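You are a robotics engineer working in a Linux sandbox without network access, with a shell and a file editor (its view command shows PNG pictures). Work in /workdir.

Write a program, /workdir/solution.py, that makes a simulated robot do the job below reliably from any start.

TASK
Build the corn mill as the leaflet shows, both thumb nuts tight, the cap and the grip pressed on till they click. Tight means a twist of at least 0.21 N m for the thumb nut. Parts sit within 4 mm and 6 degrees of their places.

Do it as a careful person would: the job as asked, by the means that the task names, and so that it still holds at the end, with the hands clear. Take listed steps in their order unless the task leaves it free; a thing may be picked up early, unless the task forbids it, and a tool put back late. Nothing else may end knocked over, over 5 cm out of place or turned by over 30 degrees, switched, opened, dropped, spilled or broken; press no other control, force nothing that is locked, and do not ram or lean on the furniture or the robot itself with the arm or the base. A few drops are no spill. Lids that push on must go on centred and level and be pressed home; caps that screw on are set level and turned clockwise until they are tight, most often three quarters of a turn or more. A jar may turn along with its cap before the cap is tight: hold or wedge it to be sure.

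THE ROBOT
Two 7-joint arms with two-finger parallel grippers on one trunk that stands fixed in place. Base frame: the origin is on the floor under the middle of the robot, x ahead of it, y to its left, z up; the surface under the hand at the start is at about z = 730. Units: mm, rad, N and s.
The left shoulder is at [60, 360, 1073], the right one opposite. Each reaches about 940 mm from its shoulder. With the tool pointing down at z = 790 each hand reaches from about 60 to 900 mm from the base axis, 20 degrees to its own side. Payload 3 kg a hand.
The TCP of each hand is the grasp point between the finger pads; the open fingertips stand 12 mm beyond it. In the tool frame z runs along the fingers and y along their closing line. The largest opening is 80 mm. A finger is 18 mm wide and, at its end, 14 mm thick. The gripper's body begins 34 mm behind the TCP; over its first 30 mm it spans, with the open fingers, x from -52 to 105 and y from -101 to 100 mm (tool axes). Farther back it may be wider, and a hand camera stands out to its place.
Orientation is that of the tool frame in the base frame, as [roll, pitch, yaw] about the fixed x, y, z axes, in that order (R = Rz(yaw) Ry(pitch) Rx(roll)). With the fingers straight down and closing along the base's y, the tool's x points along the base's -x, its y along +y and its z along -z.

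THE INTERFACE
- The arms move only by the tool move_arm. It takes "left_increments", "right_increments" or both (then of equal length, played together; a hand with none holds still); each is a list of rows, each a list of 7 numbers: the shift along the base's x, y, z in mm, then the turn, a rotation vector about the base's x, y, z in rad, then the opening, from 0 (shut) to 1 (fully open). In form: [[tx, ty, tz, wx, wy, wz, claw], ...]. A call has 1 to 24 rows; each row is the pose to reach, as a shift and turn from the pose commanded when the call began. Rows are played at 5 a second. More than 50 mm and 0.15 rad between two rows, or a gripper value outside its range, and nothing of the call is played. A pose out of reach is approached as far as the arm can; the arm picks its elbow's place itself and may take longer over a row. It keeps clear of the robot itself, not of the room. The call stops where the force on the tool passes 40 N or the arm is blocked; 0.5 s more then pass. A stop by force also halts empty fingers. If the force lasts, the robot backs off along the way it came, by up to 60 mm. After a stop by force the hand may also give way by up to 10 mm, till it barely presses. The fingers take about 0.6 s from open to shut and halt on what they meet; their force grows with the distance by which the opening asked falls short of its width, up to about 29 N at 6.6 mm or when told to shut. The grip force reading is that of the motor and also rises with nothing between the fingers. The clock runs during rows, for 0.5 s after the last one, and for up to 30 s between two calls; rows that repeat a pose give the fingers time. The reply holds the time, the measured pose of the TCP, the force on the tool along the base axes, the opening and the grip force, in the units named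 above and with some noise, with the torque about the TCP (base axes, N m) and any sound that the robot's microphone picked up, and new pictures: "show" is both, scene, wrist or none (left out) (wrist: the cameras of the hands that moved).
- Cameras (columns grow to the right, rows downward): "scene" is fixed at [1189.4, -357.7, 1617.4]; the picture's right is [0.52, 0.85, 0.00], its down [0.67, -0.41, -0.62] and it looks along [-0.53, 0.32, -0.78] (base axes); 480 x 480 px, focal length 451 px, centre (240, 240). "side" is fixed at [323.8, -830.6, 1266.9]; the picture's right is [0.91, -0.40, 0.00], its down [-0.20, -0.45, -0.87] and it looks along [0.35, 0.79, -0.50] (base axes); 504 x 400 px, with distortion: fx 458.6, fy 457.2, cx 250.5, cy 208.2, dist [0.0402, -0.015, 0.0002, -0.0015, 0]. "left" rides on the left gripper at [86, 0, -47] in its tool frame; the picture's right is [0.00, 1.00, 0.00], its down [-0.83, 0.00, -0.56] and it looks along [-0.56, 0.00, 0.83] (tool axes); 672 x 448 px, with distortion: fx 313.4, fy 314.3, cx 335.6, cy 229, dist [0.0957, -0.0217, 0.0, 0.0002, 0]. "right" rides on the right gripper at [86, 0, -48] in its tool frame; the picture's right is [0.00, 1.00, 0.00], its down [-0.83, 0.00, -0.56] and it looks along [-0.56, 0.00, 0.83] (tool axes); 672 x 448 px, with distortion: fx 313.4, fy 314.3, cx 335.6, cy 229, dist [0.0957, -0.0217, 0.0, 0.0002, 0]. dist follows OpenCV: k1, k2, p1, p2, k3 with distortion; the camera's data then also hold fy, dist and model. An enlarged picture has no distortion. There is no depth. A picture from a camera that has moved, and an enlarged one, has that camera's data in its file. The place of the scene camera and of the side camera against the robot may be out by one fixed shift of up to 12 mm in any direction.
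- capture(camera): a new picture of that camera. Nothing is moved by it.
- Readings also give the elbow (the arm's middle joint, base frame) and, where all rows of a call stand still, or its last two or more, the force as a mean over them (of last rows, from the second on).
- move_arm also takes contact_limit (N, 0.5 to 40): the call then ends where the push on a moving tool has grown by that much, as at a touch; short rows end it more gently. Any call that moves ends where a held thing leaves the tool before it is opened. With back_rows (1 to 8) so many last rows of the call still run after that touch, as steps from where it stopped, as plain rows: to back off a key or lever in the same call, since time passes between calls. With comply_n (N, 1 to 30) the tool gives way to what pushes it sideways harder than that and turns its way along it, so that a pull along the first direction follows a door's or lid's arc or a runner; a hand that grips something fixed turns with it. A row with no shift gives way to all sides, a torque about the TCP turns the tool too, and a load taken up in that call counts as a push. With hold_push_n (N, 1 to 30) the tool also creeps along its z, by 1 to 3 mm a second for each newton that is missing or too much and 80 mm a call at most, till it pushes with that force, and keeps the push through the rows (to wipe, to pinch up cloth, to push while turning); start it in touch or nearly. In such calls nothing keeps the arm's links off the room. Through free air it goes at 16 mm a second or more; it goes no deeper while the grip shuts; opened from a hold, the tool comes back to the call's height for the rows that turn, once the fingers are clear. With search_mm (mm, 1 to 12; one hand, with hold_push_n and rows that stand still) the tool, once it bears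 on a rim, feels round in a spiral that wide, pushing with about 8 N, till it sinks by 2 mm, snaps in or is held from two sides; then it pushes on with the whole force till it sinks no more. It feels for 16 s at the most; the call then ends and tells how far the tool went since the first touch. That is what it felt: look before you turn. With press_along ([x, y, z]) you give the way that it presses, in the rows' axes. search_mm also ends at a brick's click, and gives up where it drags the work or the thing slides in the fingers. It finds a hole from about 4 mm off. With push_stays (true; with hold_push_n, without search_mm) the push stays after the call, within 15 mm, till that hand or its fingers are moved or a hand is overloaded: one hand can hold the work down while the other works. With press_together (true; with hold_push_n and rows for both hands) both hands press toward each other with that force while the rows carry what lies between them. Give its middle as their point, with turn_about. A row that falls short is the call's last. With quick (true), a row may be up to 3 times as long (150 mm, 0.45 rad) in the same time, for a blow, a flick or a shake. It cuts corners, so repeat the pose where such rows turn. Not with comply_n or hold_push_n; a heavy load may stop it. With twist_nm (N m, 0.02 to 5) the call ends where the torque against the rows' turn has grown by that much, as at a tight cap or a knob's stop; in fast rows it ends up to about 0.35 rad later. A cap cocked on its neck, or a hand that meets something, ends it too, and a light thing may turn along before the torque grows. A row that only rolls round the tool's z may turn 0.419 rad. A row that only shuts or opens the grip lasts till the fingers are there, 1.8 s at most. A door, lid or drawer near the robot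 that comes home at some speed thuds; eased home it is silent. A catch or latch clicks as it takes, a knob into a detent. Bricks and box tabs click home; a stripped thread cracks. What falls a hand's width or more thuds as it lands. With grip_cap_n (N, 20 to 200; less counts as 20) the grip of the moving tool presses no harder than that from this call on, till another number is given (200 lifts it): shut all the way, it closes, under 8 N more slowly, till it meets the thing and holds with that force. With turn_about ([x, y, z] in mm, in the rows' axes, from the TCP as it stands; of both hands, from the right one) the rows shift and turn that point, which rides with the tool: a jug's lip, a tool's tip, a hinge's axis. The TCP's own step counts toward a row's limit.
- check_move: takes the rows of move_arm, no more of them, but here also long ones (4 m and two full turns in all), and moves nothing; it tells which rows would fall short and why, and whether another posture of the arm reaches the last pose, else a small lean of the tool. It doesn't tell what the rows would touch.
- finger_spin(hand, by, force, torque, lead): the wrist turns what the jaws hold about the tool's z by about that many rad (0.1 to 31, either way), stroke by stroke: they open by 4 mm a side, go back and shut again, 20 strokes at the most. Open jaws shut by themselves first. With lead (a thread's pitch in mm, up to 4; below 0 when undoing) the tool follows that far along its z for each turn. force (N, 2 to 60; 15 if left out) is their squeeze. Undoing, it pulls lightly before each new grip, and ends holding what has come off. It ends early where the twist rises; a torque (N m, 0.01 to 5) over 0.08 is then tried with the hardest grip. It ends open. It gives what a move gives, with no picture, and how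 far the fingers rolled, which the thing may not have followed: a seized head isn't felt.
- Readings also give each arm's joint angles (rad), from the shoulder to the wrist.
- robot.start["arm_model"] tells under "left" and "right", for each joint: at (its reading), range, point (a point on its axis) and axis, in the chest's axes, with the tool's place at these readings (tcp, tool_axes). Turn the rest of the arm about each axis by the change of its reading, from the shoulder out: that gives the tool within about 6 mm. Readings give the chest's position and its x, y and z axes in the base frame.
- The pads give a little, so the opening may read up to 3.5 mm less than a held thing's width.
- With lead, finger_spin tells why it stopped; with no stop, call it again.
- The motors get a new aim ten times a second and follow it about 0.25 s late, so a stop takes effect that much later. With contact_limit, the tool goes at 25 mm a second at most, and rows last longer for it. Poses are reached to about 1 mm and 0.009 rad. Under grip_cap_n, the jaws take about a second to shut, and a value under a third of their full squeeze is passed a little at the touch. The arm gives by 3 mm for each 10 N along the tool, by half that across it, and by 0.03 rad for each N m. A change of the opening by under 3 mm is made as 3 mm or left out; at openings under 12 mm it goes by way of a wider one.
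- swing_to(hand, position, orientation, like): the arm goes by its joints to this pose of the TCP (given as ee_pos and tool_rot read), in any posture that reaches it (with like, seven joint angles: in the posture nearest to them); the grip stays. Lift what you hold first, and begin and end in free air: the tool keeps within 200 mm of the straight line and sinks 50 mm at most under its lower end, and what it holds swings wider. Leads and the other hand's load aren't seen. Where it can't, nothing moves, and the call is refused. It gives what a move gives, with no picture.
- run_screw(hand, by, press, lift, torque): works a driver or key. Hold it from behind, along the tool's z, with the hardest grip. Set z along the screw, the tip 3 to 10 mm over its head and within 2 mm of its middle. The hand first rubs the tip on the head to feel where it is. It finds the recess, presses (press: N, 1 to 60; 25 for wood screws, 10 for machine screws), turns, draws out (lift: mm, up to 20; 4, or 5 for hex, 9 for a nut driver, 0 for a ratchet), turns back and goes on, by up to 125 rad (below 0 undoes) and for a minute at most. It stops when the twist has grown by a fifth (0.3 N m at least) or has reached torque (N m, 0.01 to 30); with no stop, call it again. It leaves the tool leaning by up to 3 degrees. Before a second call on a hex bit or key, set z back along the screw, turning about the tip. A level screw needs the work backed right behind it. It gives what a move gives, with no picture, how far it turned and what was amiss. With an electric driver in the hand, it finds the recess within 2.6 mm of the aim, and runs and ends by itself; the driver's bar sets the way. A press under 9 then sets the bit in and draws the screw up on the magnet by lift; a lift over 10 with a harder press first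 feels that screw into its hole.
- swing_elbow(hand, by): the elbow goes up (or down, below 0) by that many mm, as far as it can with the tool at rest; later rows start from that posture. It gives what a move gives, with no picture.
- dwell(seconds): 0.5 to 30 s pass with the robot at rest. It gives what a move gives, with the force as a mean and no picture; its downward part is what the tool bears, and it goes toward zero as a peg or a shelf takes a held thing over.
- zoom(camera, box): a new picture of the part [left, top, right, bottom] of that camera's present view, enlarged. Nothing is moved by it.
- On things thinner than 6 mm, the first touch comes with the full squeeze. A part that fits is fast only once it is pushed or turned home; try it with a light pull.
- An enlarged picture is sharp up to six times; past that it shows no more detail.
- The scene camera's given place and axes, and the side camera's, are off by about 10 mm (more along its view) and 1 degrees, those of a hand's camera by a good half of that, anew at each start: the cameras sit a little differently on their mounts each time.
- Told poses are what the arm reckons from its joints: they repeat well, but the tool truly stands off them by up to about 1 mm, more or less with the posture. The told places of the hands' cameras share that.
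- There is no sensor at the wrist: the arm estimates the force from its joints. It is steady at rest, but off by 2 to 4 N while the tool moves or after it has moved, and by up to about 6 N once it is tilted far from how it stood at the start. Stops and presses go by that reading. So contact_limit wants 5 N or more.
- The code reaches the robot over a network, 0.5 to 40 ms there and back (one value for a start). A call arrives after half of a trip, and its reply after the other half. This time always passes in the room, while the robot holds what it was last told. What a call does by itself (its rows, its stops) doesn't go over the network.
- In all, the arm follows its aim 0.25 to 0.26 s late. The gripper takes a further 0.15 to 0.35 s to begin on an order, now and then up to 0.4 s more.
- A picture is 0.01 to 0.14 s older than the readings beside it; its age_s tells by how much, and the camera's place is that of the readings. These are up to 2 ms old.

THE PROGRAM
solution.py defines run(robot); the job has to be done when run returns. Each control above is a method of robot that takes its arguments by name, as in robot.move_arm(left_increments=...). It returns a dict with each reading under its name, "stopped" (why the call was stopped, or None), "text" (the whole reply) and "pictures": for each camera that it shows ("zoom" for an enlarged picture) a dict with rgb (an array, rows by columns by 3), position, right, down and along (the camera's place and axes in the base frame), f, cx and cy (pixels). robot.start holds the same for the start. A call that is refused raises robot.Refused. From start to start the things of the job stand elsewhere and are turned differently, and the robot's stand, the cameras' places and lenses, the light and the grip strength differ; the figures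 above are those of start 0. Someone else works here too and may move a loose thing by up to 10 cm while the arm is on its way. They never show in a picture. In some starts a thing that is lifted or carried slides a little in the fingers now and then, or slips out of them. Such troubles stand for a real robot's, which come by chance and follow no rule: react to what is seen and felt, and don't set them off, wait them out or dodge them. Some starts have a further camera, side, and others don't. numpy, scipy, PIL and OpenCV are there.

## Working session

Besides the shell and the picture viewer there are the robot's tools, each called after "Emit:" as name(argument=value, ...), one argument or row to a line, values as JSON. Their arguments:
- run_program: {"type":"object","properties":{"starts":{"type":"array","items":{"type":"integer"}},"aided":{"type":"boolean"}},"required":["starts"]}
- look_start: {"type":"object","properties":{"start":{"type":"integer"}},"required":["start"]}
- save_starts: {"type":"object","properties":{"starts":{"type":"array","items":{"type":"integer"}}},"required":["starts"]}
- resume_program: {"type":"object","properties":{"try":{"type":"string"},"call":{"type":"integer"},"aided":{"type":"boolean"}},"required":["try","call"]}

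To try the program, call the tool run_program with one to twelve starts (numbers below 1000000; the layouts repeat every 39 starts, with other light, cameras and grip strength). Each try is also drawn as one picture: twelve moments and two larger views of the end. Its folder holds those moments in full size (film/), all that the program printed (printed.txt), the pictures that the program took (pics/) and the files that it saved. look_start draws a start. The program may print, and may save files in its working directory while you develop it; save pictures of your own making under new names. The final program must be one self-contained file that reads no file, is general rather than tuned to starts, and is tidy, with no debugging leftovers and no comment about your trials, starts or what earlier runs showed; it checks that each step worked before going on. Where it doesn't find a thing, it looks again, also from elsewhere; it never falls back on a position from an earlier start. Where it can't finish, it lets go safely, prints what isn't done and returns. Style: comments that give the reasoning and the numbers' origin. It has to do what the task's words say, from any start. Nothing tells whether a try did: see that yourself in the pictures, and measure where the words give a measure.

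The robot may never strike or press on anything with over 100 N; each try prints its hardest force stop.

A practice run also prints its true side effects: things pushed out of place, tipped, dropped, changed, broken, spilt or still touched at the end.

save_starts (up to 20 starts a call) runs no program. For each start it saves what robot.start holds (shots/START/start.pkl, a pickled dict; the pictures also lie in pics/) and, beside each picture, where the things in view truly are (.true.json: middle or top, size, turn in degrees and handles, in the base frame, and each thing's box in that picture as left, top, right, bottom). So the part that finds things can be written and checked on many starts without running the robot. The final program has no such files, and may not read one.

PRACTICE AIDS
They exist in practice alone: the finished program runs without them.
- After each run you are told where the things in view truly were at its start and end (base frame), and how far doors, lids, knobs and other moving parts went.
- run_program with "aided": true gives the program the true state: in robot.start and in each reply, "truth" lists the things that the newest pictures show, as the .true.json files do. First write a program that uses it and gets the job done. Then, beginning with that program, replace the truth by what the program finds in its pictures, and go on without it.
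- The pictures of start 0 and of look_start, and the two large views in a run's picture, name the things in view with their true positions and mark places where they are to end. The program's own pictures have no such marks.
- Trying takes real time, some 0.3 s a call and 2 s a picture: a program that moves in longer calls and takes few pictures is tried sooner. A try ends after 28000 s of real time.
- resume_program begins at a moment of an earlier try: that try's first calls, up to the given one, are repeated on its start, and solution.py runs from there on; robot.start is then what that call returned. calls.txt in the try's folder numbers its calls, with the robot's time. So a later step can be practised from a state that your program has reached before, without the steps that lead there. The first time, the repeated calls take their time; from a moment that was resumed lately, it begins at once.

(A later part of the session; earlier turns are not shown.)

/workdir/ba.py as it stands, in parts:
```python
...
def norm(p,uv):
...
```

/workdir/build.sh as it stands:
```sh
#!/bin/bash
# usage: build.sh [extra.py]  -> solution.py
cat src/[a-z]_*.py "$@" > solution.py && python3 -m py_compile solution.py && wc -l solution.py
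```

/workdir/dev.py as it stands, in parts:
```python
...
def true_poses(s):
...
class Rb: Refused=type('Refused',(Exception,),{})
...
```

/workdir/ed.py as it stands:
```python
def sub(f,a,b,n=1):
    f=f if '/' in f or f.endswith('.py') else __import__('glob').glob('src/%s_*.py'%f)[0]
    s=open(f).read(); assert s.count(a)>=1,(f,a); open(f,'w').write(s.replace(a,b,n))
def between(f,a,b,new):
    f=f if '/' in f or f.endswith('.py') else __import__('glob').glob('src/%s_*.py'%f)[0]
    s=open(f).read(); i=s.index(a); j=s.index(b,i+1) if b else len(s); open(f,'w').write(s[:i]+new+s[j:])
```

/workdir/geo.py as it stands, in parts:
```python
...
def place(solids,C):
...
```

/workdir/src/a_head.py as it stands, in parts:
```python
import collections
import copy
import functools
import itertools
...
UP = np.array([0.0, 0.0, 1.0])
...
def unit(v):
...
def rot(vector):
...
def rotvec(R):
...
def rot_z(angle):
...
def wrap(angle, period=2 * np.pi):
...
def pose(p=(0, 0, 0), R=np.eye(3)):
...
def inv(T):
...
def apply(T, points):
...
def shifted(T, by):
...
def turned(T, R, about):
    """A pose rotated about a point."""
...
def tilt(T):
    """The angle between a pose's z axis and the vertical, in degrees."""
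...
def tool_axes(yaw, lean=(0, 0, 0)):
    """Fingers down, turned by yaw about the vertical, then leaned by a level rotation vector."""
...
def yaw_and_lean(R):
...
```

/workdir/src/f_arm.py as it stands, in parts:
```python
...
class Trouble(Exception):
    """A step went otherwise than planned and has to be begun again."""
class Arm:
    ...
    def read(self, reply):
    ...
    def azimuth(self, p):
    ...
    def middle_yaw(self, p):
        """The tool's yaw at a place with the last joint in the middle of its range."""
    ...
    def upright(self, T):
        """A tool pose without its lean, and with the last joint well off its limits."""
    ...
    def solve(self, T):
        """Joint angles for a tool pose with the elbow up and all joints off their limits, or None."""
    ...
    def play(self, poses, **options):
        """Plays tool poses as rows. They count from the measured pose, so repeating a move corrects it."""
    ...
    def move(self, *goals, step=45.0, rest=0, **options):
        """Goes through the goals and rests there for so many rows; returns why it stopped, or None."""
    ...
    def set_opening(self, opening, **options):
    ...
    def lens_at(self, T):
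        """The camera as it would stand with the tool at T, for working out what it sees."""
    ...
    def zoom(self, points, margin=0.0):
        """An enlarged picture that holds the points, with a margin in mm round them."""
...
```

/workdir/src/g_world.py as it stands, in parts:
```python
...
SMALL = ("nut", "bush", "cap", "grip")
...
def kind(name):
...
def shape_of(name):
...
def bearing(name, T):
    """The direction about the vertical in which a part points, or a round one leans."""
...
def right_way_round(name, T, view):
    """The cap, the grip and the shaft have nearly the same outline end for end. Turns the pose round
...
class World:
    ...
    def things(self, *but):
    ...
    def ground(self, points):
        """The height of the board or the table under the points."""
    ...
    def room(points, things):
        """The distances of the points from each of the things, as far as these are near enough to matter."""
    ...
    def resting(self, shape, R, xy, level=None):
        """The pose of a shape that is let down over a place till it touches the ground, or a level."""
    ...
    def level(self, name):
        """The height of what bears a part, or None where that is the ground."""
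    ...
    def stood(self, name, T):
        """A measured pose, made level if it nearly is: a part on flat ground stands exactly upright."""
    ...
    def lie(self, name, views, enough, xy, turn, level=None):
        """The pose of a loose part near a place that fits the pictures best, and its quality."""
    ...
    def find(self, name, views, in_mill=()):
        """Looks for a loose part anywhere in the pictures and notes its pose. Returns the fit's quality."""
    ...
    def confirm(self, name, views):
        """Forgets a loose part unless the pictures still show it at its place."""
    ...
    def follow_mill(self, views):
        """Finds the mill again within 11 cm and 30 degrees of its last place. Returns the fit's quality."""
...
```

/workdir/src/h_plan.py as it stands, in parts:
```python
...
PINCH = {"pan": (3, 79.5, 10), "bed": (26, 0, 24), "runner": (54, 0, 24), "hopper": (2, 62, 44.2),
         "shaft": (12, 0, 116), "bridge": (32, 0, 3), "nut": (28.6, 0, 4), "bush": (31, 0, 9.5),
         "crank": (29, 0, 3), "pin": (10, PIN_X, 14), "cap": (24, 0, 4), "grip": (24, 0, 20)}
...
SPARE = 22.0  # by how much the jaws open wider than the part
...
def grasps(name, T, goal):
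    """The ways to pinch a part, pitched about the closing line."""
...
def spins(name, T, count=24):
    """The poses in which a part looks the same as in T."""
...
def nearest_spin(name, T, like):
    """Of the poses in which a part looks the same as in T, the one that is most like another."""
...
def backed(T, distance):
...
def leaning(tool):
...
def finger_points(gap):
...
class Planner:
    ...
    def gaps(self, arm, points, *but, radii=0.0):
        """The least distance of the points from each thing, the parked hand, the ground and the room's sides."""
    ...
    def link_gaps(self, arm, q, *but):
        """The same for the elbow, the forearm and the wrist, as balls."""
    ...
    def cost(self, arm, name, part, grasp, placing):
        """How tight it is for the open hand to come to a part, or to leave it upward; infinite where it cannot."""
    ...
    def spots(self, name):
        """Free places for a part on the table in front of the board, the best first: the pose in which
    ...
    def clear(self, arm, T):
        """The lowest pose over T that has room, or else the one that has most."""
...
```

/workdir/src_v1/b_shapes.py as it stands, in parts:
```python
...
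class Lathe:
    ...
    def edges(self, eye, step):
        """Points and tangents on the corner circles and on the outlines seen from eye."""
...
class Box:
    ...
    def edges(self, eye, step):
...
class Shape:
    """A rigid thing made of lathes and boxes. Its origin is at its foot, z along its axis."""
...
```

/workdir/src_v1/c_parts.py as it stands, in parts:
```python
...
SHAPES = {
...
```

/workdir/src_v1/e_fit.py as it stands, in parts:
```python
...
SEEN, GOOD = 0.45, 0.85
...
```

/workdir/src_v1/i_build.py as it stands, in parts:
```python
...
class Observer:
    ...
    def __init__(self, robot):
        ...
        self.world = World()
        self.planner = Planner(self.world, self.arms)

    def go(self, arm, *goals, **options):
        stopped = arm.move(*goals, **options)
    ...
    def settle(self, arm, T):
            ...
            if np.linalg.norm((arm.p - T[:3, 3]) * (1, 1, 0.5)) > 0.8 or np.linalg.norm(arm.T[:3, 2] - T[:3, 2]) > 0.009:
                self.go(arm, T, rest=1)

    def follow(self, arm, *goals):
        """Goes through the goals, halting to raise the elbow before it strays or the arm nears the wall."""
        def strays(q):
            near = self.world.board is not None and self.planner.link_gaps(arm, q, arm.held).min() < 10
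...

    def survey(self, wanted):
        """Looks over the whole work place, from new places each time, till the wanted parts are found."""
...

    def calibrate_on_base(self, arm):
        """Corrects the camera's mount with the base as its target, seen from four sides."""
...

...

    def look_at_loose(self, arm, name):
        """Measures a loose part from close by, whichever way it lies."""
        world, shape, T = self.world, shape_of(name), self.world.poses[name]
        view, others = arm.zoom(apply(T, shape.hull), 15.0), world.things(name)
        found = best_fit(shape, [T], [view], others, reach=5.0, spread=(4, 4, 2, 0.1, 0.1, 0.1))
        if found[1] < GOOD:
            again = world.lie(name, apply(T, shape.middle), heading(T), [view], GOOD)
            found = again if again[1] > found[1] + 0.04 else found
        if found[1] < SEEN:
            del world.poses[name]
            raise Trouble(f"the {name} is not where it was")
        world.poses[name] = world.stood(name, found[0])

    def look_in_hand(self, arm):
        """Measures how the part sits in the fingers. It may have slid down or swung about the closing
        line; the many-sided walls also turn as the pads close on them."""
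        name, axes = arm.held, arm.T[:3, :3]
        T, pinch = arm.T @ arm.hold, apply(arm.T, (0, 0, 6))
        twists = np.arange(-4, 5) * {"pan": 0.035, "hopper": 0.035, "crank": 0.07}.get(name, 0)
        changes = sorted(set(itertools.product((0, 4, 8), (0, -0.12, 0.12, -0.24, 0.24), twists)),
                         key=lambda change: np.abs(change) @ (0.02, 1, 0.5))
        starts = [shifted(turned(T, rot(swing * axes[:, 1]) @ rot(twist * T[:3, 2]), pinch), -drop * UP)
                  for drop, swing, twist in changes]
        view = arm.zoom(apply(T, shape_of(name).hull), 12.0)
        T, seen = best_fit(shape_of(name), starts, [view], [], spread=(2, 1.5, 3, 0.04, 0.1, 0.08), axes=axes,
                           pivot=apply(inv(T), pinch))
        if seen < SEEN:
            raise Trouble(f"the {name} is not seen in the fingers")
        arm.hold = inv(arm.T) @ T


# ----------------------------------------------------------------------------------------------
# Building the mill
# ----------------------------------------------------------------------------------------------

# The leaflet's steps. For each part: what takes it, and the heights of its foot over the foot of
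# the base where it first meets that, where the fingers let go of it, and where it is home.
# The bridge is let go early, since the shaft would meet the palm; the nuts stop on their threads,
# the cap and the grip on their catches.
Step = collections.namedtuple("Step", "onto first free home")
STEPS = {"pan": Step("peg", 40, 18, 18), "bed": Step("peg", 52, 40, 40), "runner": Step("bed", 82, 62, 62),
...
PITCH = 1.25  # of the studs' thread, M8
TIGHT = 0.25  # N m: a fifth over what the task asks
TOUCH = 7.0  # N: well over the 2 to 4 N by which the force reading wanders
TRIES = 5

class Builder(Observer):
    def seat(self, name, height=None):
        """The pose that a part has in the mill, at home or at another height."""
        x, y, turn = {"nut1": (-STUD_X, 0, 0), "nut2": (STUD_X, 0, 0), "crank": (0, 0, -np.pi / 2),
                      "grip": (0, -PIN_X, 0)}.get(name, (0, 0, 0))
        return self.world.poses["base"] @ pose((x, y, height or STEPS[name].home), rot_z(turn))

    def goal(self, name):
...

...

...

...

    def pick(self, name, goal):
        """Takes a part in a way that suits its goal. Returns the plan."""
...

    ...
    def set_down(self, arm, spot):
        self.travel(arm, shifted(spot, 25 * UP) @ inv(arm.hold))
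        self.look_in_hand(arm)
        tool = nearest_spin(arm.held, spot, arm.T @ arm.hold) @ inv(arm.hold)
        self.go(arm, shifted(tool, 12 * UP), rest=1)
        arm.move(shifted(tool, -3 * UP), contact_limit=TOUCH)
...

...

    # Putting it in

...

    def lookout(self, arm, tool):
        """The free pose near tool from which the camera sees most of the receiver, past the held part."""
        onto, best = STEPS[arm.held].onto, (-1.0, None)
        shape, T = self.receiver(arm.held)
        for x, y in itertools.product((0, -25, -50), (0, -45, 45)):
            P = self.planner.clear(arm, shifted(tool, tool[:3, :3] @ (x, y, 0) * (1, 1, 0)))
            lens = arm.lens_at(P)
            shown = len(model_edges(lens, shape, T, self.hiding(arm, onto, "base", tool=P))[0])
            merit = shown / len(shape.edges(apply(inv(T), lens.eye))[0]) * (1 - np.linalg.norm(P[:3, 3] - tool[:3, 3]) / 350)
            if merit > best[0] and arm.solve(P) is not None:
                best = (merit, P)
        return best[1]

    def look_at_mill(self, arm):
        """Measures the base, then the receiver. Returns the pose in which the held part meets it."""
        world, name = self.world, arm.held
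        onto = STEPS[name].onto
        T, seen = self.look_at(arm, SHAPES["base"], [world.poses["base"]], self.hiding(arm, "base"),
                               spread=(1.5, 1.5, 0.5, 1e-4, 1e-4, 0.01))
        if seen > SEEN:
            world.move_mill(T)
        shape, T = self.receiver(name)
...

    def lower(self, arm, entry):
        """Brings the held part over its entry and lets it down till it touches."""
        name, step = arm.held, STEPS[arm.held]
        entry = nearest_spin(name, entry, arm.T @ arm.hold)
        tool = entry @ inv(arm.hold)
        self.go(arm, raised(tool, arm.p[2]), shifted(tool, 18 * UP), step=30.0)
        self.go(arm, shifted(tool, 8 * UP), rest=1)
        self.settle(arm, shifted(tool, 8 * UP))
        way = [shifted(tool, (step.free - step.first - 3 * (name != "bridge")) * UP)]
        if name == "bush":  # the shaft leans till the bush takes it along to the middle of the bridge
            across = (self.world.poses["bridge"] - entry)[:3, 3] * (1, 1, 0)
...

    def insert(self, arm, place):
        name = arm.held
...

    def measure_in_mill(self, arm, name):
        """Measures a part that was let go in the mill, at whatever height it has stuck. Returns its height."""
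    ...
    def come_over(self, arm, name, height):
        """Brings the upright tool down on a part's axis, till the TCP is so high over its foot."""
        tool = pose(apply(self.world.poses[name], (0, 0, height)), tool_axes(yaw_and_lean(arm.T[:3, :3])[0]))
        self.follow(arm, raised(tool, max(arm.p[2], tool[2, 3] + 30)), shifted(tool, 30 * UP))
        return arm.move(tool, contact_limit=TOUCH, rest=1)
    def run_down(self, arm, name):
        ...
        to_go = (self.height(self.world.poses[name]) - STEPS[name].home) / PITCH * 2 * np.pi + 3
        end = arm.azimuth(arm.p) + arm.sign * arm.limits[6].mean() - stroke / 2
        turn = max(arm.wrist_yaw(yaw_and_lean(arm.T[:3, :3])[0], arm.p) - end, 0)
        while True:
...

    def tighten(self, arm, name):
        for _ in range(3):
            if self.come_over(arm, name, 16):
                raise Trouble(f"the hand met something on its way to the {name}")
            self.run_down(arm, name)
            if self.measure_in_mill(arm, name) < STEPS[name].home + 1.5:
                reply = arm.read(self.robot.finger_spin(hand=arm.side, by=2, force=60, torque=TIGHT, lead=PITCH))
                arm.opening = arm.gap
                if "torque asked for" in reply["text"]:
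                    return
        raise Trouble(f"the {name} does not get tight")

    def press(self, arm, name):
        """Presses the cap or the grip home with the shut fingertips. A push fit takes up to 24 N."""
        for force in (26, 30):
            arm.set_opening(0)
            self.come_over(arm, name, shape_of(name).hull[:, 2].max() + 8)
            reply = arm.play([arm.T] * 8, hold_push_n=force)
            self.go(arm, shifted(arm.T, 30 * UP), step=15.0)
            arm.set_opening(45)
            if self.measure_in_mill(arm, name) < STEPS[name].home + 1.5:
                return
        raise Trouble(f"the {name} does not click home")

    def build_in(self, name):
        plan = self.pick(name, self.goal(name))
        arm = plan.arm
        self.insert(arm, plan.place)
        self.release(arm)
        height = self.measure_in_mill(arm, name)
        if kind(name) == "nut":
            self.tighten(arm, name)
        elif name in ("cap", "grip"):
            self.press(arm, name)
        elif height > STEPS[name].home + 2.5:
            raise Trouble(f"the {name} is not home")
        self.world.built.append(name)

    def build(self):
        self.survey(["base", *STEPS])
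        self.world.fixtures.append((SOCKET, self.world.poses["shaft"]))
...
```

```bash
cd /workdir && python3 - <<'E'
from ed import *
sub('i','''        self.planner = Planner(self.world, self.arms)
''','''        self.planner = Planner(self.world, self.arms)
        self.shifts = itertools.cycle(SURVEY_SHIFTS)
''')
sub('i','''                self.go(arm, T, rest=1)

''','''                self.go(arm, T, rest=1)
        if np.linalg.norm(arm.p - T[:3, 3]) > 3:
            raise Trouble(f"the {arm.side} hand does not get to its place")

''')
between('i','    def survey(self','    def calibrate_on_base','''    def survey(self, wanted, in_mill=()):
        """Looks over the whole work place, from new places each time, till the wanted parts are found."""
        world = self.world
        loose = [name for name in SEARCH_ORDER if name not in world.built + [arm.held for arm in self.arms]]
        for shift in itertools.islice(self.shifts, len(SURVEY_SHIFTS)):
            if world.board is None:
                views = self.first_look(shift)
                if world.board is None:
                    continue
            else:
                views = [view for arm in self.arms if not arm.held for view in self.pictures(arm, shift)]
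                world.follow_mill(views)
            for name in loose:
                if name in world.poses:
                    world.confirm(name, views)
            for name in loose:
                if name not in world.poses:
                    world.find(name, views, in_mill if name in wanted else ())
            if all(name in world.poses for name in wanted if name in loose):
                return

''')
between('i','    def look_at_loose(self','    def look_in_hand','''    def look_at_loose(self, arm, name):
        """Measures a loose part from close by, whichever way it lies."""
        world, shape, T = self.world, shape_of(name), self.world.poses[name]
        view, others = arm.zoom(apply(T, shape.hull), 15.0), world.things(name)
        options = dict(reach=5.0, spread=(4, 4, 2, 0.1, 0.1, 0.1))
        found = best_fit(shape, [T], [view], others, **options)
        if found[1] < GOOD:
            again = world.lie(name, [view], GOOD, apply(T, shape.middle), bearing(name, T), world.level(name))
            found = again if again[1] > found[1] + 0.04 else found
        if found[1] < SEEN:
            world.absent.append((name, world.poses.pop(name)[:3, 3]))
            raise Trouble(f"the {name} is not where it was")
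        T = right_way_round(name, found[0], view)
        if T is not found[0]:
            T, _ = best_fit(shape, [T], [view], others, **options)
        world.poses[name] = world.stood(name, T)

    def inspect(self, name):
        """Measures a part with an upright hand, from where one of its ends shows best. Returns the arm."""
        shape, T, best = shape_of(name), self.world.poses[name], (-np.inf, None, None)
        middle = apply(T, shape.middle)
        for arm, turn in itertools.product(self.arms, np.arange(-2.5, 2.6, 0.5)):
            axes = tool_axes(arm.middle_yaw(middle) + turn)
            P = self.planner.clear(arm, pose(middle + axes @ (50, 0, -90), axes))  # the camera looks down at 45 degrees
            q = arm.solve(P)
            if q is not None and min(self.planner.room(arm, P), self.planner.link_gaps(arm, q).min()) > 10:
                lens = arm.lens_at(P)
                merit = (self.share_shown(lens, shape, T, self.world.things(name)) + abs(unit(lens.eye - middle) @ T[:3, 2])
                         - 0.03 * abs(wrap(yaw_and_lean(axes)[0] - arm.azimuth(middle))) + arm.sign * middle[1] / 2000)
                best = max(best, (merit, arm, P), key=lambda entry: entry[0])
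        _, arm, P = best
        if arm:
            arm.opening = 60.0
            self.travel(arm, P)
            self.look_at_loose(arm, name)
        return arm

    @staticmethod
    def share_shown(lens, shape, T, hiding):
        return len(model_edges(lens, shape, T, hiding)[0]) / len(shape.edges(apply(inv(T), lens.eye))[0])

''')
between('i','class Builder(Observer):','    def seat(','''class Builder(Observer):
    def __init__(self, robot):
        super().__init__(robot)
        self.last_plan = None
        self.doubts = []  # what was done but could not be confirmed

''')
between('i','    def pick(self','    # Putting it in','''    def pick(self, name, plan):
        """Takes a part. Returns False, with empty fingers, if it lies otherwise than the plan assumed."""
        world, arm, (grasp, width, _) = self.world, plan.arm, plan.grasp
        self.last_plan, arm.opening = plan, width + SPARE
        self.travel(arm, self.sighting(name, plan.pick, plan.pick @ grasp))
        self.look_at_loose(arm, name)
        part = nearest_spin(name, world.poses[name], plan.pick)
        tool = part @ grasp
        change = inv(plan.pick @ grasp) @ tool
        if np.linalg.norm(change[:3, 3]) > 8 or np.linalg.norm(rotvec(change[:3, :3])) > 0.08:
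            return False
        if arm.move(backed(tool, 30), tool, contact_limit=10, rest=1) and np.linalg.norm(arm.p - tool[:3, 3]) > 2.5:
            raise Trouble(f"the hand met something on its way to the {name}")
        self.settle(arm, tool)
        arm.set_opening(0)
        if not max(width - 4.5, 0.5) < arm.gap < width + 2.5:
            raise Trouble(f"the fingers closed to {arm.gap:.1f} mm on the {name}")
        self.last_plan = plan._replace(pick=world.poses.pop(name))
        arm.held, arm.hold, arm.held_width = name, inv(grasp), arm.gap
        if arm.move(shifted(arm.T, 35 * UP), contact_limit=25):  # no part weighs more than 10 N
            world.poses[name], arm.held = part, None
            raise Trouble(f"the {name} is stuck")
        return True

    def release(self, arm):
        """Opens the fingers and draws the hand up till its camera sees the part."""
        name, T = arm.held, arm.T @ arm.hold
        self.world.poses[name], arm.held = T, None
        arm.set_opening(arm.gap + SPARE)
        self.go(arm, shifted(arm.T, UP * np.linalg.norm((self.sighting(name, T, arm.T) - arm.T)[:3, 3])), step=25.0, rest=1)

    def set_down(self, arm, spot):
        """Lets the held part down at a place till it touches, and lets go."""
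        name = arm.held
        self.travel(arm, shifted(nearest_spin(name, spot, spot), 25 * UP) @ inv(arm.hold))
        self.look_in_hand(arm)
        tool = nearest_spin(name, spot, arm.T @ arm.hold) @ inv(arm.hold)
        self.go(arm, shifted(tool, 12 * UP), rest=1)
        arm.move(shifted(tool, -4 * UP), contact_limit=TOUCH)
        self.release(arm)

    def plan_in_turn(self, name, T):
        """The plan for a part at T as it will be when the parts before it are in the mill."""
        later = copy.copy(self.world)
        later.poses = dict(later.poses, **{part: self.seat(part) for part in itertools.takewhile(name.__ne__, STEPS)})
        return Planner(later, self.arms, margin=5.0).plan(name, T, self.goal(name))

    def plan_aside(self, name):
        """The plan that lays a part where it can be built in from, or at least nearer to upright."""
        T, second = self.world.poses[name], None
        for spot, settled in self.planner.spots(name):
            plan = self.planner.plan(name, T, spot)
            if plan and self.plan_in_turn(name, settled):
                return plan
            if plan and tilt(settled) < tilt(T) + 5:
                second = second or plan
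        return second

    def make_reachable(self, name):
        """Lays a part aside while there is room, if the growing mill would get in the hand's way."""
        for _ in range(3):
            T = self.world.poses.get(name)
            near = T is not None and np.linalg.norm((T - self.world.poses["base"])[:2, 3]) < 280
            plan = near and not self.plan_in_turn(name, T) and self.plan_aside(name)
            if not plan:
                return
            if self.pick(name, plan):
                self.set_down(plan.arm, plan.place)
                if tilt(plan.place) > 6:
                    self.inspect(name)

    def fetch(self, name):
        """Takes a part for the mill, by way of other places if it has to be turned first. Returns the plan."""
        for _ in range(6):
            if name not in self.world.poses:
                raise Trouble(f"the {name} is not found")
            if tilt(self.world.poses[name]) > 6:
                self.inspect(name)
            direct = self.planner.plan(name, self.world.poses[name], self.goal(name))
            plan = direct or self.plan_aside(name)
            if not plan:
                self.inspect(name)
                break
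            if self.pick(name, plan):
                if direct:
                    return plan
                self.set_down(plan.arm, plan.place)
        raise Trouble(f"there is no way to take the {name}")

''')
between('i','    def lookout(self','    def look_at_mill','''    def lookout(self, arm, tool):
        """The free pose near tool from which the camera sees most of the receiver, past the held part."""
        onto, best = STEPS[arm.held].onto, (-1.0, tool)
        shape, T = self.receiver(arm.held)
        if leaning(tool) > 0.45:  # a camera that looks from the side cannot tell how far off a thing is
            tool = arm.upright(tool)
        for x, y in itertools.product((0, -25, -50), (0, -45, 45)):
            P = self.planner.clear(arm, shifted(tool, tool[:3, :3] @ (x, y, 0) * (1, 1, 0)))
            merit = self.share_shown(arm.lens_at(P), shape, T, self.hiding(arm, onto, "base", tool=P))
            merit *= 1 - np.linalg.norm(P[:3, 3] - tool[:3, 3]) / 350
            if merit > best[0] and arm.solve(P) is not None:
                best = (merit, P)
        return best[1]

''')
sub('i','''        T, seen = self.look_at(arm, SHAPES["base"], [world.poses["base"]], self.hiding(arm, "base"),
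                               spread=(1.5, 1.5, 0.5, 1e-4, 1e-4, 0.01))
        if seen > SEEN:
''','''        T, base_seen = self.look_at(arm, SHAPES["base"], [world.poses["base"]], self.hiding(arm, "base"),
                                    spread=(1.5, 1.5, 0.5, 1e-4, 1e-4, 0.01))
        if base_seen > SEEN:
''')
sub('i','''        if seen < SEEN:
            raise Trouble("the mill is not where it was")
''','''        if seen < (SEEN if base_seen < 0.6 else 0.25):  # little shows of some receivers
            raise Trouble(f"the {onto} is not where it was")
''')
between('i','    def lower(self','        self.settle(arm, shifted(tool, 8','''    def lower(self, arm, entry):
        """Brings the held part over its entry and lets it down till it touches."""
        name, step, lean = arm.held, STEPS[arm.held], leaning(arm.T)
        self.travel(arm, shifted(entry, 18 * UP) @ inv(arm.hold))
        if abs(leaning(arm.T) - lean) > 0.3:  # its weight now pulls another way
            self.look_in_hand(arm)
        entry = nearest_spin(name, entry, arm.T @ arm.hold)
        tool = entry @ inv(arm.hold)
        self.go(arm, shifted(tool, 8 * UP), rest=1)
''')
between('i','    def insert(self','    def measure_in_mill','''    def insert(self, arm, plan):
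        name = arm.held
        axes = (plan.place @ plan.grasp.T)[:3, :3]

        def as_planned(T):
            """The same pose of the part, spun so that the tool stands as the plan has it."""
            return nearest_spin(name, T, pose(R=axes) @ arm.hold)

        for _ in range(3):
            self.travel(arm, self.lookout(arm, as_planned(self.seat(name, STEPS[name].first + 15)) @ inv(arm.hold)))
            self.look_in_hand(arm)
            self.lower(arm, as_planned(self.look_at_mill(arm)))
            if self.is_down(arm):
                return
            if not PINCH[kind(name)][1]:  # a part that is held by its wall would give way under the push
                arm.play([arm.T] * 3, hold_push_n=10, search_mm=3, press_along=[0, 0, -1])
                if self.is_down(arm):
                    return
        raise Trouble(f"the {name} does not go on")

''')
sub('i','''        tool = pose(apply(self.world.poses[name], (0, 0, height)), tool_axes(yaw_and_lean(arm.T[:3, :3])[0]))
''','''        tool = arm.upright(pose(apply(self.world.poses[name], (0, 0, height)), arm.T[:3, :3]))
''')
sub('i','''        end = arm.azimuth(arm.p) + arm.sign * arm.limits[6].mean() - stroke / 2
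''','''        end = arm.middle_yaw(arm.p) - stroke / 2
''')
between('i','    def tighten(self','','''    def tighten(self, arm, name):
        for torque in TWISTS:
            arm.opening = PINCH["nut"][0] + SPARE
            if self.come_over(arm, name, 16):
                raise Trouble(f"the hand met something on its way to the {name}")
            self.run_down(arm, name)
            if self.measure_in_mill(arm, name) < STEPS[name].home + 1.5:
                reply = arm.read(self.robot.finger_spin(hand=arm.side, by=2, force=60, torque=torque, lead=PITCH))
                arm.opening = arm.gap
                if "torque asked for" in reply["text"]:
                    return
        raise Trouble(f"the {name} does not get tight")

    def press(self, arm, name):
        """Presses the cap or the grip with the shut fingertips till it clicks. A push fit takes up to 24 N."""
        for force in (26, 30, 30):
            arm.set_opening(0)
            self.come_over(arm, name, shape_of(name).hull[:, 2].max() + 8)
            arm.play([arm.T] * 8, hold_push_n=force)
            self.go(arm, shifted(arm.T, 30 * UP), step=15.0)
            arm.set_opening(45)
            home = self.measure_in_mill(arm, name) < STEPS[name].home + 1.5
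            if home and any(each.clicks for each in self.arms):
                return
        if not home:
            raise Trouble(f"the {name} does not go home")
        self.doubts.append(f"the {name} is down, but no click was heard")

    def square_crank(self, arm):
        """Turns the crank back by its grip if the pressing has turned it."""
        for _ in range(3):
            x, y, _ = apply(inv(self.world.poses["base"]), self.world.poses["grip"][:3, 3])
            turn = -np.arctan2(x, -y)
            if abs(turn) < 0.04:  # the task allows 6 degrees, or 4 mm at the grip, which is 0.06 rad
                return
            self.come_over(arm, "grip", 32)
            arm.set_opening(0)
            axis = self.world.poses["base"][:3, 3]
            arm.move(turned(arm.T, rot_z(turn), axis), contact_limit=15)
            for name in ("crank", "grip"):
                self.world.poses[name] = turned(self.world.poses[name], rot_z(turn), axis)
            arm.set_opening(45)
            self.go(arm, shifted(arm.T, 40 * UP), rest=1)
            self.measure_in_mill(arm, "grip")
        raise Trouble("the crank does not stay square to the bridge")

    def is_on(self, name):
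        """Tells whether a part stands on its place and needs at most to be screwed or pressed home."""
        T, step = self.world.poses.get(name), STEPS[name]
        if T is None or tilt(T) > 6 or not -4 < self.height(T) - step.home < 2.5 + (name != "bridge") * (step.free - step.home):
            return False
        axis = apply(self.world.poses["crank"], (PIN_X, 0, 0)) if name == "grip" else self.seat(name)[:3, 3]
        return np.linalg.norm((T[:3, 3] - axis)[:2]) < 4

    def build_in(self, name):
        arm = self.inspect(name) if self.is_on(name) else None
        if not (arm and self.is_on(name)):
            plan = self.fetch(name)
            arm = plan.arm
            self.insert(arm, plan)
            self.release(arm)
            self.measure_in_mill(arm, name)
            if not self.is_on(name):
                raise Trouble(f"the {name} is not on its place")
        if kind(name) == "nut":
            self.tighten(arm, name)
        elif name in ("cap", "grip"):
            self.press(arm, name)
        if name == "grip":
            self.square_crank(arm)
        self.world.built.append(name)
        for each in self.arms:
            each.clicks = 0

    # The whole job

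    def prepare(self):
        world = self.world
        world.board, world.poses = None, {}
        self.survey(STEPS)
        if world.board is None:
            raise Trouble("the base is not found")
        if "shaft" in world.poses:
            world.fixtures.append((SOCKET, world.poses["shaft"]))
        for arm in self.arms:
            self.calibrate_on_base(arm)
        self.find_front()

    def withdraw(self):
        """Frees both hands of whatever they touch, and parks them, the lower one first."""
        for arm in sorted(self.arms, key=lambda arm: arm.p[2]):
            if not arm.held and arm.opening < 5:
                arm.set_opening(arm.gap + SPARE)
            self.park(arm)

    def put_back(self):
        for arm in self.arms:
            if arm.held:
                self.set_down(arm, self.last_plan.pick)

    def take_stock(self, name):
        """After a trouble: finds out where everything is now, and empties the fingers."""
        plan, step = self.last_plan, STEPS[name]
        if plan:
            self.planner.shunned += [(plan.arm, part @ plan.grasp.T) for part in (plan.pick, plan.place)]
        self.survey([name], [self.seat(name, height) for height in np.arange(step.home, step.first + 8, 8.0)])
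        self.put_back()

    def attempt(self, step, *name):
        """Carries out a step, and begins it again after any trouble."""
        for tries in range(1, TRIES + 1):
            try:
                if tries > 1:
                    self.withdraw()
                    for part in name:
                        self.take_stock(part)
                return step(*name)
            except (Trouble, self.robot.Refused) as trouble:
                print(f"Trouble: {trouble}")
        raise Trouble(f"given up after {TRIES} tries")

    def build(self):
        self.attempt(self.prepare)
        for step in (self.make_reachable, self.build_in):
            for name in STEPS:
                self.attempt(step, name)

    def finish(self):
        """Leaves the hands empty and clear of everything, as far as that can be done, and reports."""
        for action in (self.withdraw, self.put_back, self.withdraw):
            try:
                action()
            except (Trouble, self.robot.Refused) as trouble:
                print(f"Trouble: {trouble}")
        missing = [name for name in STEPS if name not in self.world.built]
        print("Not done: " + ", ".join(missing) if missing else "The corn mill is built.", *self.doubts, sep="\\n")


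def run(robot):
    builder = Builder(robot)
    try:
        builder.build()
    except Trouble as trouble:
        print(f"Trouble: {trouble}")
    finally:
        builder.finish()
''')
sub('i','TIGHT = 0.25  # N m: a fifth over what the task asks\n','TWISTS = (0.32, 0.27, 0.25)  # N m, try by try: well over the 0.21 asked for, if the fingers can hold that\n')
sub('i','''        self.travel(arm, shifted(nearest_spin(name, spot, spot), 25 * UP) @ inv(arm.hold))
        self.look_in_hand(arm)
''','''        self.travel(arm, shifted(spot, 25 * UP) @ inv(arm.hold))
        with contextlib.suppress(Trouble):  # unseen, it is put down by touch alone
            self.look_in_hand(arm)
''')
sub('i','plan._replace(pick=world.poses.pop(name))\n','plan._replace(pick=part)\n        del world.poses[name]\n')
sub('a','import copy\n','import contextlib\nimport copy\n')
E
cat > tplan.py <<'E'
from dev import *
import sys,time
o = lambda T: '(%s y%.0f l%.0f)' % (','.join('%d'%v for v in T[:3, 3]), np.degrees(yaw_and_lean(T[:3, :3])[0]), np.degrees(leaning(T)))
def show(p): return 'NONE' if not p else '%s %.1f %s>%s'%(p.arm.side[0],p.cost,o(p.pick@p.grasp.T),o(p.place@p.grasp.T))
def world_of(s):
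    r=Rb(); r.start=pickle.load(open(f'shots/{s}/start.pkl','rb')); B=Builder(r); W=B.world; k=1
    bd=[t for t in truth(s) if 'board' in t['name']][0]; W.board=pose((*bd['centre'][:2],742),rot_z(np.radians(wrap(bd['yaw'],90))))
    for a,b,c in true_poses(s):
        if a=='nut':
            if k>2 or (k==2 and np.linalg.norm((W.poses['nut1']-b)[:2,3])<5): continue
            a+=str(k); k+=1
        if c>3:   # tilt direction: the one that lies best on the ground
            sh=shape_of(a); m=apply(b,sh.middle); opts=[turned(b,rot(rot_z(t)[:,1]*np.radians(c)),m) for t in np.radians(np.arange(0,360,10))]
            b=min(opts,key=lambda T:abs((apply(T,np.r_[sh.hull,sh.skin])[:,2]-W.ground(apply(T,np.r_[sh.hull,sh.skin]))).min()))
        W.poses[a]=b
    lf=[t for t in truth(s) if 'leaflet' in t['name']]
    if lf:
        t=lf[0]; R=rot_z(np.radians(t['yaw']))@rot((np.radians(60),0,0)); W.fixtures=[(Shape(Box('paper',(-230,230),(0,300),(-260,0))),pose(np.array(t['centre'])-R@(0,153,0),R))]
    W.fixtures.append((SOCKET,W.poses['shaft']))
    for a in B.arms: a.T=a.home; a.p=a.T[:3,3]; a.white=np.ones(3)
    return B
if __name__=='__main__':
  for s in map(int,sys.argv[1:]):
    B=world_of(s); W=B.world; t0=time.time(); out=[]
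    for n in STEPS:
        T=W.poses[n]
        if np.linalg.norm((T-W.poses['base'])[:2,3])<280 and not B.plan_in_turn(n,T):
            t=time.time(); p=B.plan_aside(n); out.append('early %s %s %.0fs'%(n,show(p),time.time()-t))
            if p: W.poses[n]=p.place
    for n in STEPS:
        t=time.time(); p=B.planner.plan(n,W.poses[n],B.goal(n))
        if not p: p2=B.plan_aside(n); out.append('** %s t%.0f at %s aside %s'%(n,tilt(W.poses[n]),W.poses[n][:3,3].round(),show(p2)))
        elif p.cost>2.5 or leaning(p.place@p.grasp.T)>.1 or leaning(p.pick@p.grasp.T)>.4: out.append('%s t%.0f %s'%(n,tilt(W.poses[n]),show(p)))
        W.poses[n]=B.seat(n); W.built.append(n)
    print(s,'%.0fs'%(time.time()-t0),' | '.join(out),flush=True)
E
python3 -c "
from tools_m import *
print([t for t in truth(0) if 'leaflet' in t['name'] or 'board' in t['name']])"; ./build.sh && python3 tplan.py 0 1 3
```

```text
[{'name': 'cream prep board', 'centre': [665.0, -33.0, 749.0], 'size': [880.0, 340.0, 38.0], 'yaw': -91.0, 'tilt': 0, 'foot_top_z': [730.0, 768.0], 'box': [129, 140, 452, 399]}]
1866 solution.py
0 22s early bridge r 0.9 (780,-34,765 y89 l0)>(380,-28,745 y90 l0) 0s | early nut1 r 3.3 (671,-206,759 y60 l12)>(374,-328,747 y45 l12) 5s | nut1 t0 r 1.0 (375,-327,747 y-0 l12)>(647,75,916 y44 l12) | cap t0 r 1.1 (797,-204,759 y-15 l12)>(645,-32,943 y29 l12)
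1 15s early bridge r 0.8 (785,-25,765 y90 l0)>(420,-25,745 y90 l0) 0s | runner t12 l 1.4 (782,425,778 y90 l0)>(622,-33,841 y-28 l12) | cap t0 r 1.2 (777,-203,759 y-29 l12)>(623,-33,943 y47 l12)
3 22s early bridge r 0.8 (735,-25,765 y90 l0)>(405,-25,745 y90 l0) 1s | runner t13 l 1.4 (774,422,778 y90 l1)>(599,-24,841 y-45 l12) | nut1 t0 r 1.2 (731,-179,759 y-16 l12)>(600,83,916 y45 l12) | cap t0 l 3.0 (692,26,760 y-162 l24)>(598,-24,944 y-30 l24)
```

```bash
cd /workdir && python3 - <<'E'
from ed import *
sub('tplan.py','''    if lf:
        t=lf[0]; R=rot_z(np.radians(t['yaw']))@rot((np.radians(60),0,0)); W.fixtures=[(Shape(Box('paper',(-230,230),(0,300),(-260,0))),pose(np.array(t['centre'])-R@(0,153,0),R))]
''','''    R=rot_z(-np.pi/2)@rot((np.radians(60),0,0)); W.fixtures=[(Shape(Box('paper',(-260,260),(0,300),(-260,0))),pose(W.board[:3,3]+(215,0,-12),R))]
''')
E
cat > t8.py <<'E'
from tplan import *
B=world_of(0); W=B.world; P=B.planner
st=pickle.load(open('runs/012_start0/state_210_nut1.pkl','rb')); print(st['leaflet'])
for n in STEPS:
    if n in ('nut1','cap'):
        T=W.poses[n]; goal=B.goal(n); arm=B.arms[1]
        for g in list(grasps(n,T,goal))[:2]:
            for placing,E in enumerate((T,goal)):
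                c,part=min(((P.cost(arm,n,p,g,placing),p) for p in spins(n,E)),key=lambda x:x[0]); X=part@g.T
                way=UP if placing else -X[:3,2]; hand, fingers = apply(X, HAND_POINTS), apply(X, finger_points(g.width + SPARE))
                names=[k for k in W.poses if k!=n]+['leaf','sock','hand','ground','wall','counter']
                gh=P.gaps(arm,np.r_[hand,hand+40*way],n)-2; gf=2*P.gaps(arm,np.r_[fingers,fingers+20*way],n); q=arm.solve(X)
                print(n,placing,'%.2f'%c,o(X),[(k,round(v)) for k,v in zip(names,gh) if v<25],[(k,round(v)) for k,v in zip(names,gf) if v<25], q is not None and [(k,round(v)) for k,v in zip(names,P.link_gaps(arm,q,n)) if v<70])
    W.poses[n]=B.seat(n)
E
python3 t8.py
```

```text
(array([-209.63,    0.  , -260.  ]), array([210.27, 300.  ,   0.  ]), array([[  0.18,   0.51,  -0.84, 897.69],
       [ -0.98,   0.09,  -0.15, -36.88],
       [  0.  ,   0.86,   0.52, 730.  ],
       [  0.  ,   0.  ,   0.  ,   1.  ]]))
nut1 0 1.72 (672,-206,758 y75 l0) [('base', 11), ('bridge', 3), ('grip', 15)] [('ground', 8)] [('base', 37), ('bridge', 33)]
nut1 1 0.12 (646,74,915 y44 l0) [] [('bridge', 22)] []
nut1 0 2.42 (671,-206,759 y-105 l12) [('base', 14), ('hopper', 19), ('bridge', 6), ('grip', 2)] [('ground', 8)] [('base', 41), ('bridge', 37)]
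nut1 1 0.48 (647,75,916 y44 l12) [] [] []
cap 0 1.26 (797,-204,758 y-0 l0) [] [('ground', 8)] [('base', 29), ('bridge', 27), ('nut2', 19)]
cap 1 0.12 (645,-33,942 y29 l0) [] [('crank', 24)] []
cap 0 0.62 (797,-204,759 y-15 l12) [] [('ground', 8)] [('bridge', 70)]
cap 1 0.49 (645,-32,943 y29 l12) [] [('crank', 25)] []
```

```bash
cd /workdir && export OMP_NUM_THREADS=1 OPENBLAS_NUM_THREADS=1; (python3 tplan.py $(seq 0 38) > tplan.log 2>&1 &) ; cat > t9.py <<'E'
from tplan import *
B=world_of(0); W=B.world; P=B.planner
W.poses['bridge']=W.resting(shape_of('bridge'),rot_z(np.pi/2),(400,-30))
for n in STEPS:
    cases=[]
    if kind(n) in SMALL and n!='nut2': cases=[('lying %d'%h,rot_z(np.radians(h))@rot((0,np.pi/2,0))) for h in (0,90,180,270)]+[('upside',rot((np.pi,0,0)))]
    if n=='shaft': cases=[('lying %d'%h,rot_z(np.radians(h))@rot((0,np.pi/2,0))) for h in (0,90,180,270)]
    if n=='hopper': cases=[('lying %d'%h,rot_z(np.radians(h))@rot((0,.93,0))) for h in (0,180)]
    if n=='crank': cases=[('side %d %d'%(h,s),rot_z(np.radians(h))@rot((s*np.pi/2,0,0))) for h in (0,90,180) for s in (1,-1)]
    for label,R in cases:
        W.poses[n]=W.resting(shape_of(n),R,(590,-380) if n not in('shaft','hopper') else (600,250)); out=[]; t=time.time()
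        for k in range(3):
            p=P.plan(n,W.poses[n],B.goal(n))
            if p: out.append('MILL '+show(p)); break
            p=B.plan_aside(n); out.append(show(p)+(' t%.0f'%tilt(p.place) if p else ''))
            if not p: break
            T=p.place; tl=tilt(T); want=0 if tl<45 else 90
            W.poses[n]=W.resting(shape_of(n),rot(unit(np.cross(T[:3,2],UP)+1e-9)*np.radians(tl-want))@T[:3,:3],apply(T,shape_of(n).middle))
        print(n,label,' ; '.join(out),'%.0fs'%(time.time()-t),flush=True)
    W.poses[n]=B.seat(n)
E
timeout 560 python3 t9.py
```

```text
hopper lying 0 MILL l 1.0 (587,250,850 y90 l53)>(706,-34,882 y-91 l0) 1s
hopper lying 180 MILL l 1.2 (606,280,845 y-55 l48)>(690,9,883 y-46 l12) 1s
shaft lying 0 MILL l 4.8 (662,250,757 y-0 l27)>(640,-24,926 y-61 l63) 1s
shaft lying 90 MILL l 5.5 (600,312,757 y90 l27)>(640,-24,926 y-61 l63) 1s
shaft lying 180 MILL r 6.4 (537,250,757 y-0 l27)>(651,-40,926 y-46 l63) 2s
shaft lying 270 MILL l 5.3 (600,187,757 y-90 l27)>(640,-24,926 y-61 l63) 1s
nut1 lying 0 MILL r 4.1 (599,-380,760 y180 l27)>(643,75,916 y164 l63) 4s
nut1 lying 90 MILL r 3.5 (590,-369,759 y90 l45)>(644,75,917 y-1 l45) 4s
nut1 lying 180 r 0.5 (585,-380,760 y-0 l0)>(439,-329,748 y-0 l0) t90 ; MILL l 5.1 (434,-329,747 y180 l36)>(645,77,917 y-61 l54) 75s
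nut1 lying 270 MILL r 5.3 (590,-392,766 y90 l27)>(637,77,919 y164 l63) 2s
nut1 upside r 4.7 (590,-372,763 y90 l45)>(455,-329,757 y180 l28) t107 ; MILL l 5.1 (434,-329,747 y-180 l36)>(645,77,917 y-61 l54) 218s
bush lying 0 MILL r 5.2 (604,-380,760 y-0 l36)>(642,-35,906 y44 l54) 3s
bush lying 90 MILL r 4.3 (590,-365,760 y90 l36)>(642,-35,906 y44 l54) 3s
bush lying 180 MILL r 6.1 (573,-382,766 y-4 l31)>(635,-32,909 y179 l63) 1s
bush lying 270 MILL r 6.2 (590,-396,767 y90 l27)>(635,-32,909 y179 l63) 1s
bush upside r 4.6 (583,-376,763 y150 l45)>(453,-329,758 y180 l28) t107 ; MILL l 5.5 (429,-329,748 y-180 l45)>(643,-30,907 y-61 l45) 231s
crank side 0 1 r 2.8 (624,-387,760 y90 l27)>(410,-330,761 y-90 l46) t17 ; MILL r 0.9 (474,-329,745 y0 l0)>(645,-33,917 y-1 l0) 3s
```

```bash
cd /workdir && export OMP_NUM_THREADS=1 OPENBLAS_NUM_THREADS=1; cat > t10.py <<'E'
from tplan import *
import cProfile,pstats
B=world_of(0); W=B.world; P=B.planner
for n in list(STEPS)[:7]: W.poses[n]=B.seat(n)
n='nut2'; W.poses[n]=W.resting(shape_of(n),rot_z(np.pi)@rot((0,np.pi/2,0)),(590,-380))
print(len(HAND_POINTS),len(FINGER_POINTS))
cProfile.run('print(show(B.plan_aside(n)))','prof'); pstats.Stats('prof').sort_stats('cumtime').print_stats(16)
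E
python3 t10.py | cut -c1-150 | tail -26; cat tplan.log
```

```text
Thu Dec 24 03:35:26 2026    prof

         47516081 function calls (47516073 primitive calls) in 100.102 seconds

   Ordered by: cumulative time
   List reduced from 187 to 16 due to restriction <16>

   ncalls  tottime  percall  cumtime  percall filename:lineno(function)
        1    0.000    0.000  100.103  100.103 {built-in method builtins.exec}
        1    0.000    0.000  100.103  100.103 <string>:1(<module>)
        1    0.002    0.002  100.102  100.102 <string>:1556(plan_aside)
       50    0.217    0.004   98.798    1.976 <string>:1167(plan)
    69960    1.001    0.000   96.052    0.001 <string>:1145(cost)
    15487    0.769    0.000   58.774    0.004 <string>:1130(gaps)
    16150    6.159    0.000   55.896    0.003 <string>:898(room)
   249240    1.004    0.000   34.704    0.000 <string>:237(distance)
     2429    0.183    0.000   28.585    0.012 <string>:675(solve)
   410740    8.023    0.000   27.873    0.000 <string>:171(distance)
    41026    2.069    0.000   26.703    0.001 <string>:688(approach)
  3052177   19.071    0.000   19.071    0.000 {method 'reduce' of 'numpy.ufunc' objects}
    41207    3.358    0.000    9.866    0.000 <string>:650(forward)
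    43638    2.394    0.000    8.666    0.000 <string>:31(rotvec)


0 42s early bridge r 0.9 (780,-34,765 y89 l0)>(380,-28,745 y90 l0) 0s | early nut1 r 3.3 (671,-206,759 y60 l12)>(374,-328,747 y45 l12) 10s | nut1 t0 r 1.0 (375,-327,747 y-0 l12)>(647,75,916 y44 l12) | cap t0 r 1.1 (797,-204,759 y-15 l12)>(645,-32,943 y29 l12)
1 30s early bridge r 0.9 (785,-25,765 y90 l0)>(420,-25,745 y90 l0) 1s | runner t12 l 1.4 (782,425,778 y90 l0)>(622,-33,841 y-28 l12) | cap t0 r 1.2 (777,-203,759 y-29 l12)>(623,-33,943 y47 l12)
2 24s early bridge l 1.6 (735,25,765 y-90 l0)>(405,25,745 y-90 l0) 1s | bridge t0 r 2.4 (405,25,746 y90 l12)>(600,25,905 y90 l12) | cap t0 r 1.1 (735,-175,759 y-30 l12)>(600,25,943 y30 l12) | grip t0 r 2.6 (509,-15,776 y26 l24)>(534,24,949 y30 l24)
3 24s early bridge r 0.9 (735,-25,765 y90 l0)>(405,-25,745 y90 l0) 1s | runner t13 l 1.4 (774,422,778 y90 l1)>(599,-24,841 y-45 l12) | nut1 t0 r 1.2 (731,-179,759 y-16 l12)>(600,83,916 y45 l12) | cap t0 l 3.0 (692,26,760 y-162 l24)>(598,-24,944 y-30 l24)
4 42s early bridge r 1.0 (785,-25,765 y90 l0)>(455,-25,745 y90 l0) 1s | nut1 t0 r 1.6 (749,-182,759 y135 l12)>(649,82,916 y45 l12) | ** nut2 t90 at [ 663. -484.  745.] aside r 3.7 (675,-479,756 y20 l0)>(451,-321,755 y135 l0)
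5 20s early bridge r 0.9 (735,-25,765 y90 l0)>(405,-25,745 y90 l0) 1s | cap t0 r 1.2 (735,-225,759 y-30 l12)>(600,-24,943 y30 l12)
6 54s early bridge NONE 12s | early nut1 r 1.6 (739,-16,758 y174 l0)>(455,75,746 y75 l0) 5s | ** bridge t0 at [785. -25. 750.] aside NONE | crank t0 r 2.0 (515,-79,758 y65 l12)>(650,-25,918 y-180 l12) | cap t0 r 1.2 (775,-204,759 y-20 l12)>(650,-24,943 y30 l12)
7 14s early bridge r 0.9 (785,-25,765 y90 l0)>(385,-25,745 y90 l0) 0s | nut1 t0 r 2.0 (690,-184,759 y77 l12)>(649,82,916 y45 l12)
8 17s early bridge r 0.9 (735,-25,765 y90 l0)>(405,75,745 y90 l0) 1s | nut1 t0 r 2.2 (632,-187,759 y76 l12)>(599,82,916 y45 l12) | cap t0 r 1.1 (735,-225,759 y-45 l12)>(600,-24,943 y30 l12)
9 22s early bridge r 0.9 (735,25,765 y90 l0)>(405,75,745 y90 l0) 0s | runner t12 l 1.2 (778,474,778 y80 l0)>(599,25,841 y-45 l12) | cap t0 r 1.3 (716,-146,759 y-23 l12)>(600,25,943 y30 l12)
10 24s early bridge l 0.9 (735,25,765 y-90 l0)>(405,-25,745 y-90 l0) 0s | crank t19 r 3.0 (536,-441,750 y-84 l8)>(599,25,918 y0 l12) | cap t0 r 2.5 (686,-61,760 y168 l24)>(598,24,944 y30 l24)
11 21s early bridge l 0.9 (785,75,765 y-90 l0)>(385,75,745 y-90 l0) 0s | runner t11 l 1.3 (855,497,778 y39 l15)>(649,76,842 y-60 l24) | nut1 t0 r 1.9 (722,-84,759 y135 l12)>(649,182,916 y45 l12)
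12 28s early bridge l 1.2 (735,125,765 y-90 l0)>(405,175,745 y-90 l0) 0s | nut1 t0 r 1.6 (703,-38,759 y134 l12)>(600,232,916 y120 l12) | ** grip t90 at [ 506. -332.  742.] aside r 3.8 (519,-354,748 y120 l27)>(401,-171,748 y-45 l27)
13 79s early bridge r 0.9 (735,-25,765 y90 l0)>(405,-25,745 y90 l0) 0s | cap t0 r 1.7 (714,-176,760 y-11 l24)>(601,-24,944 y30 l24) | ** grip t89 at [ 475. -503.  742.] aside NONE
14 62s early bridge NONE 28s | ** bridge t0 at [835.  25. 750.] aside NONE | nut1 t0 r 1.6 (774,-153,759 y103 l12)>(699,132,916 y45 l12)
15 17s early bridge r 1.0 (785,-25,765 y90 l0)>(455,-25,745 y90 l0) 1s | nut1 t0 r 1.4 (745,-200,759 y-70 l12)>(650,83,916 y45 l12) | cap t0 r 2.3 (647,-189,760 y100 l24)>(648,-25,944 y30 l24)
16 36s early bridge r 0.9 (785,-25,765 y90 l0)>(385,-25,745 y90 l0) 0s | cap t0 r 1.1 (785,-225,759 y-15 l12)>(650,-24,943 y30 l12) | ** grip t90 at [ 848. -308.  742.] aside r 3.0 (876,-302,748 y10 l14)>(447,-325,748 y180 l14)
17 18s early bridge r 0.9 (785,-25,765 y90 l0)>(385,-25,745 y90 l0) 0s | nut1 t0 r 1.6 (735,-190,759 y103 l12)>(649,82,916 y45 l12)
18 25s early bridge r 0.9 (735,25,765 y90 l0)>(405,75,745 y90 l0) 1s | nut1 t0 l 2.4 (693,101,760 y-166 l24)>(598,134,917 y-45 l24) | cap t0 r 1.7 (701,-136,760 y-6 l24)>(601,25,944 y30 l24)
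19 19s early bridge r 0.9 (735,25,765 y90 l0)>(405,75,745 y90 l0) 0s | runner t11 l 0.9 (796,458,777 y59 l6)>(599,25,841 y-45 l12) | nut1 t0 r 2.0 (688,-86,759 y158 l12)>(599,132,916 y45 l12) | crank t0 r 1.7 (601,-261,758 y-100 l12)>(600,25,918 y0 l12) | cap t0 r 1.6 (619,-151,759 y69 l12)>(599,24,943 y30 l12)
20 16s early bridge r 0.9 (735,25,765 y90 l0)>(405,75,745 y90 l0) 0s | runner t11 l 0.9 (798,461,777 y49 l6)>(599,25,841 y-45 l12) | bush t0 l 1.5 (413,346,752 y-2 l12)>(600,24,906 y-90 l12)
```

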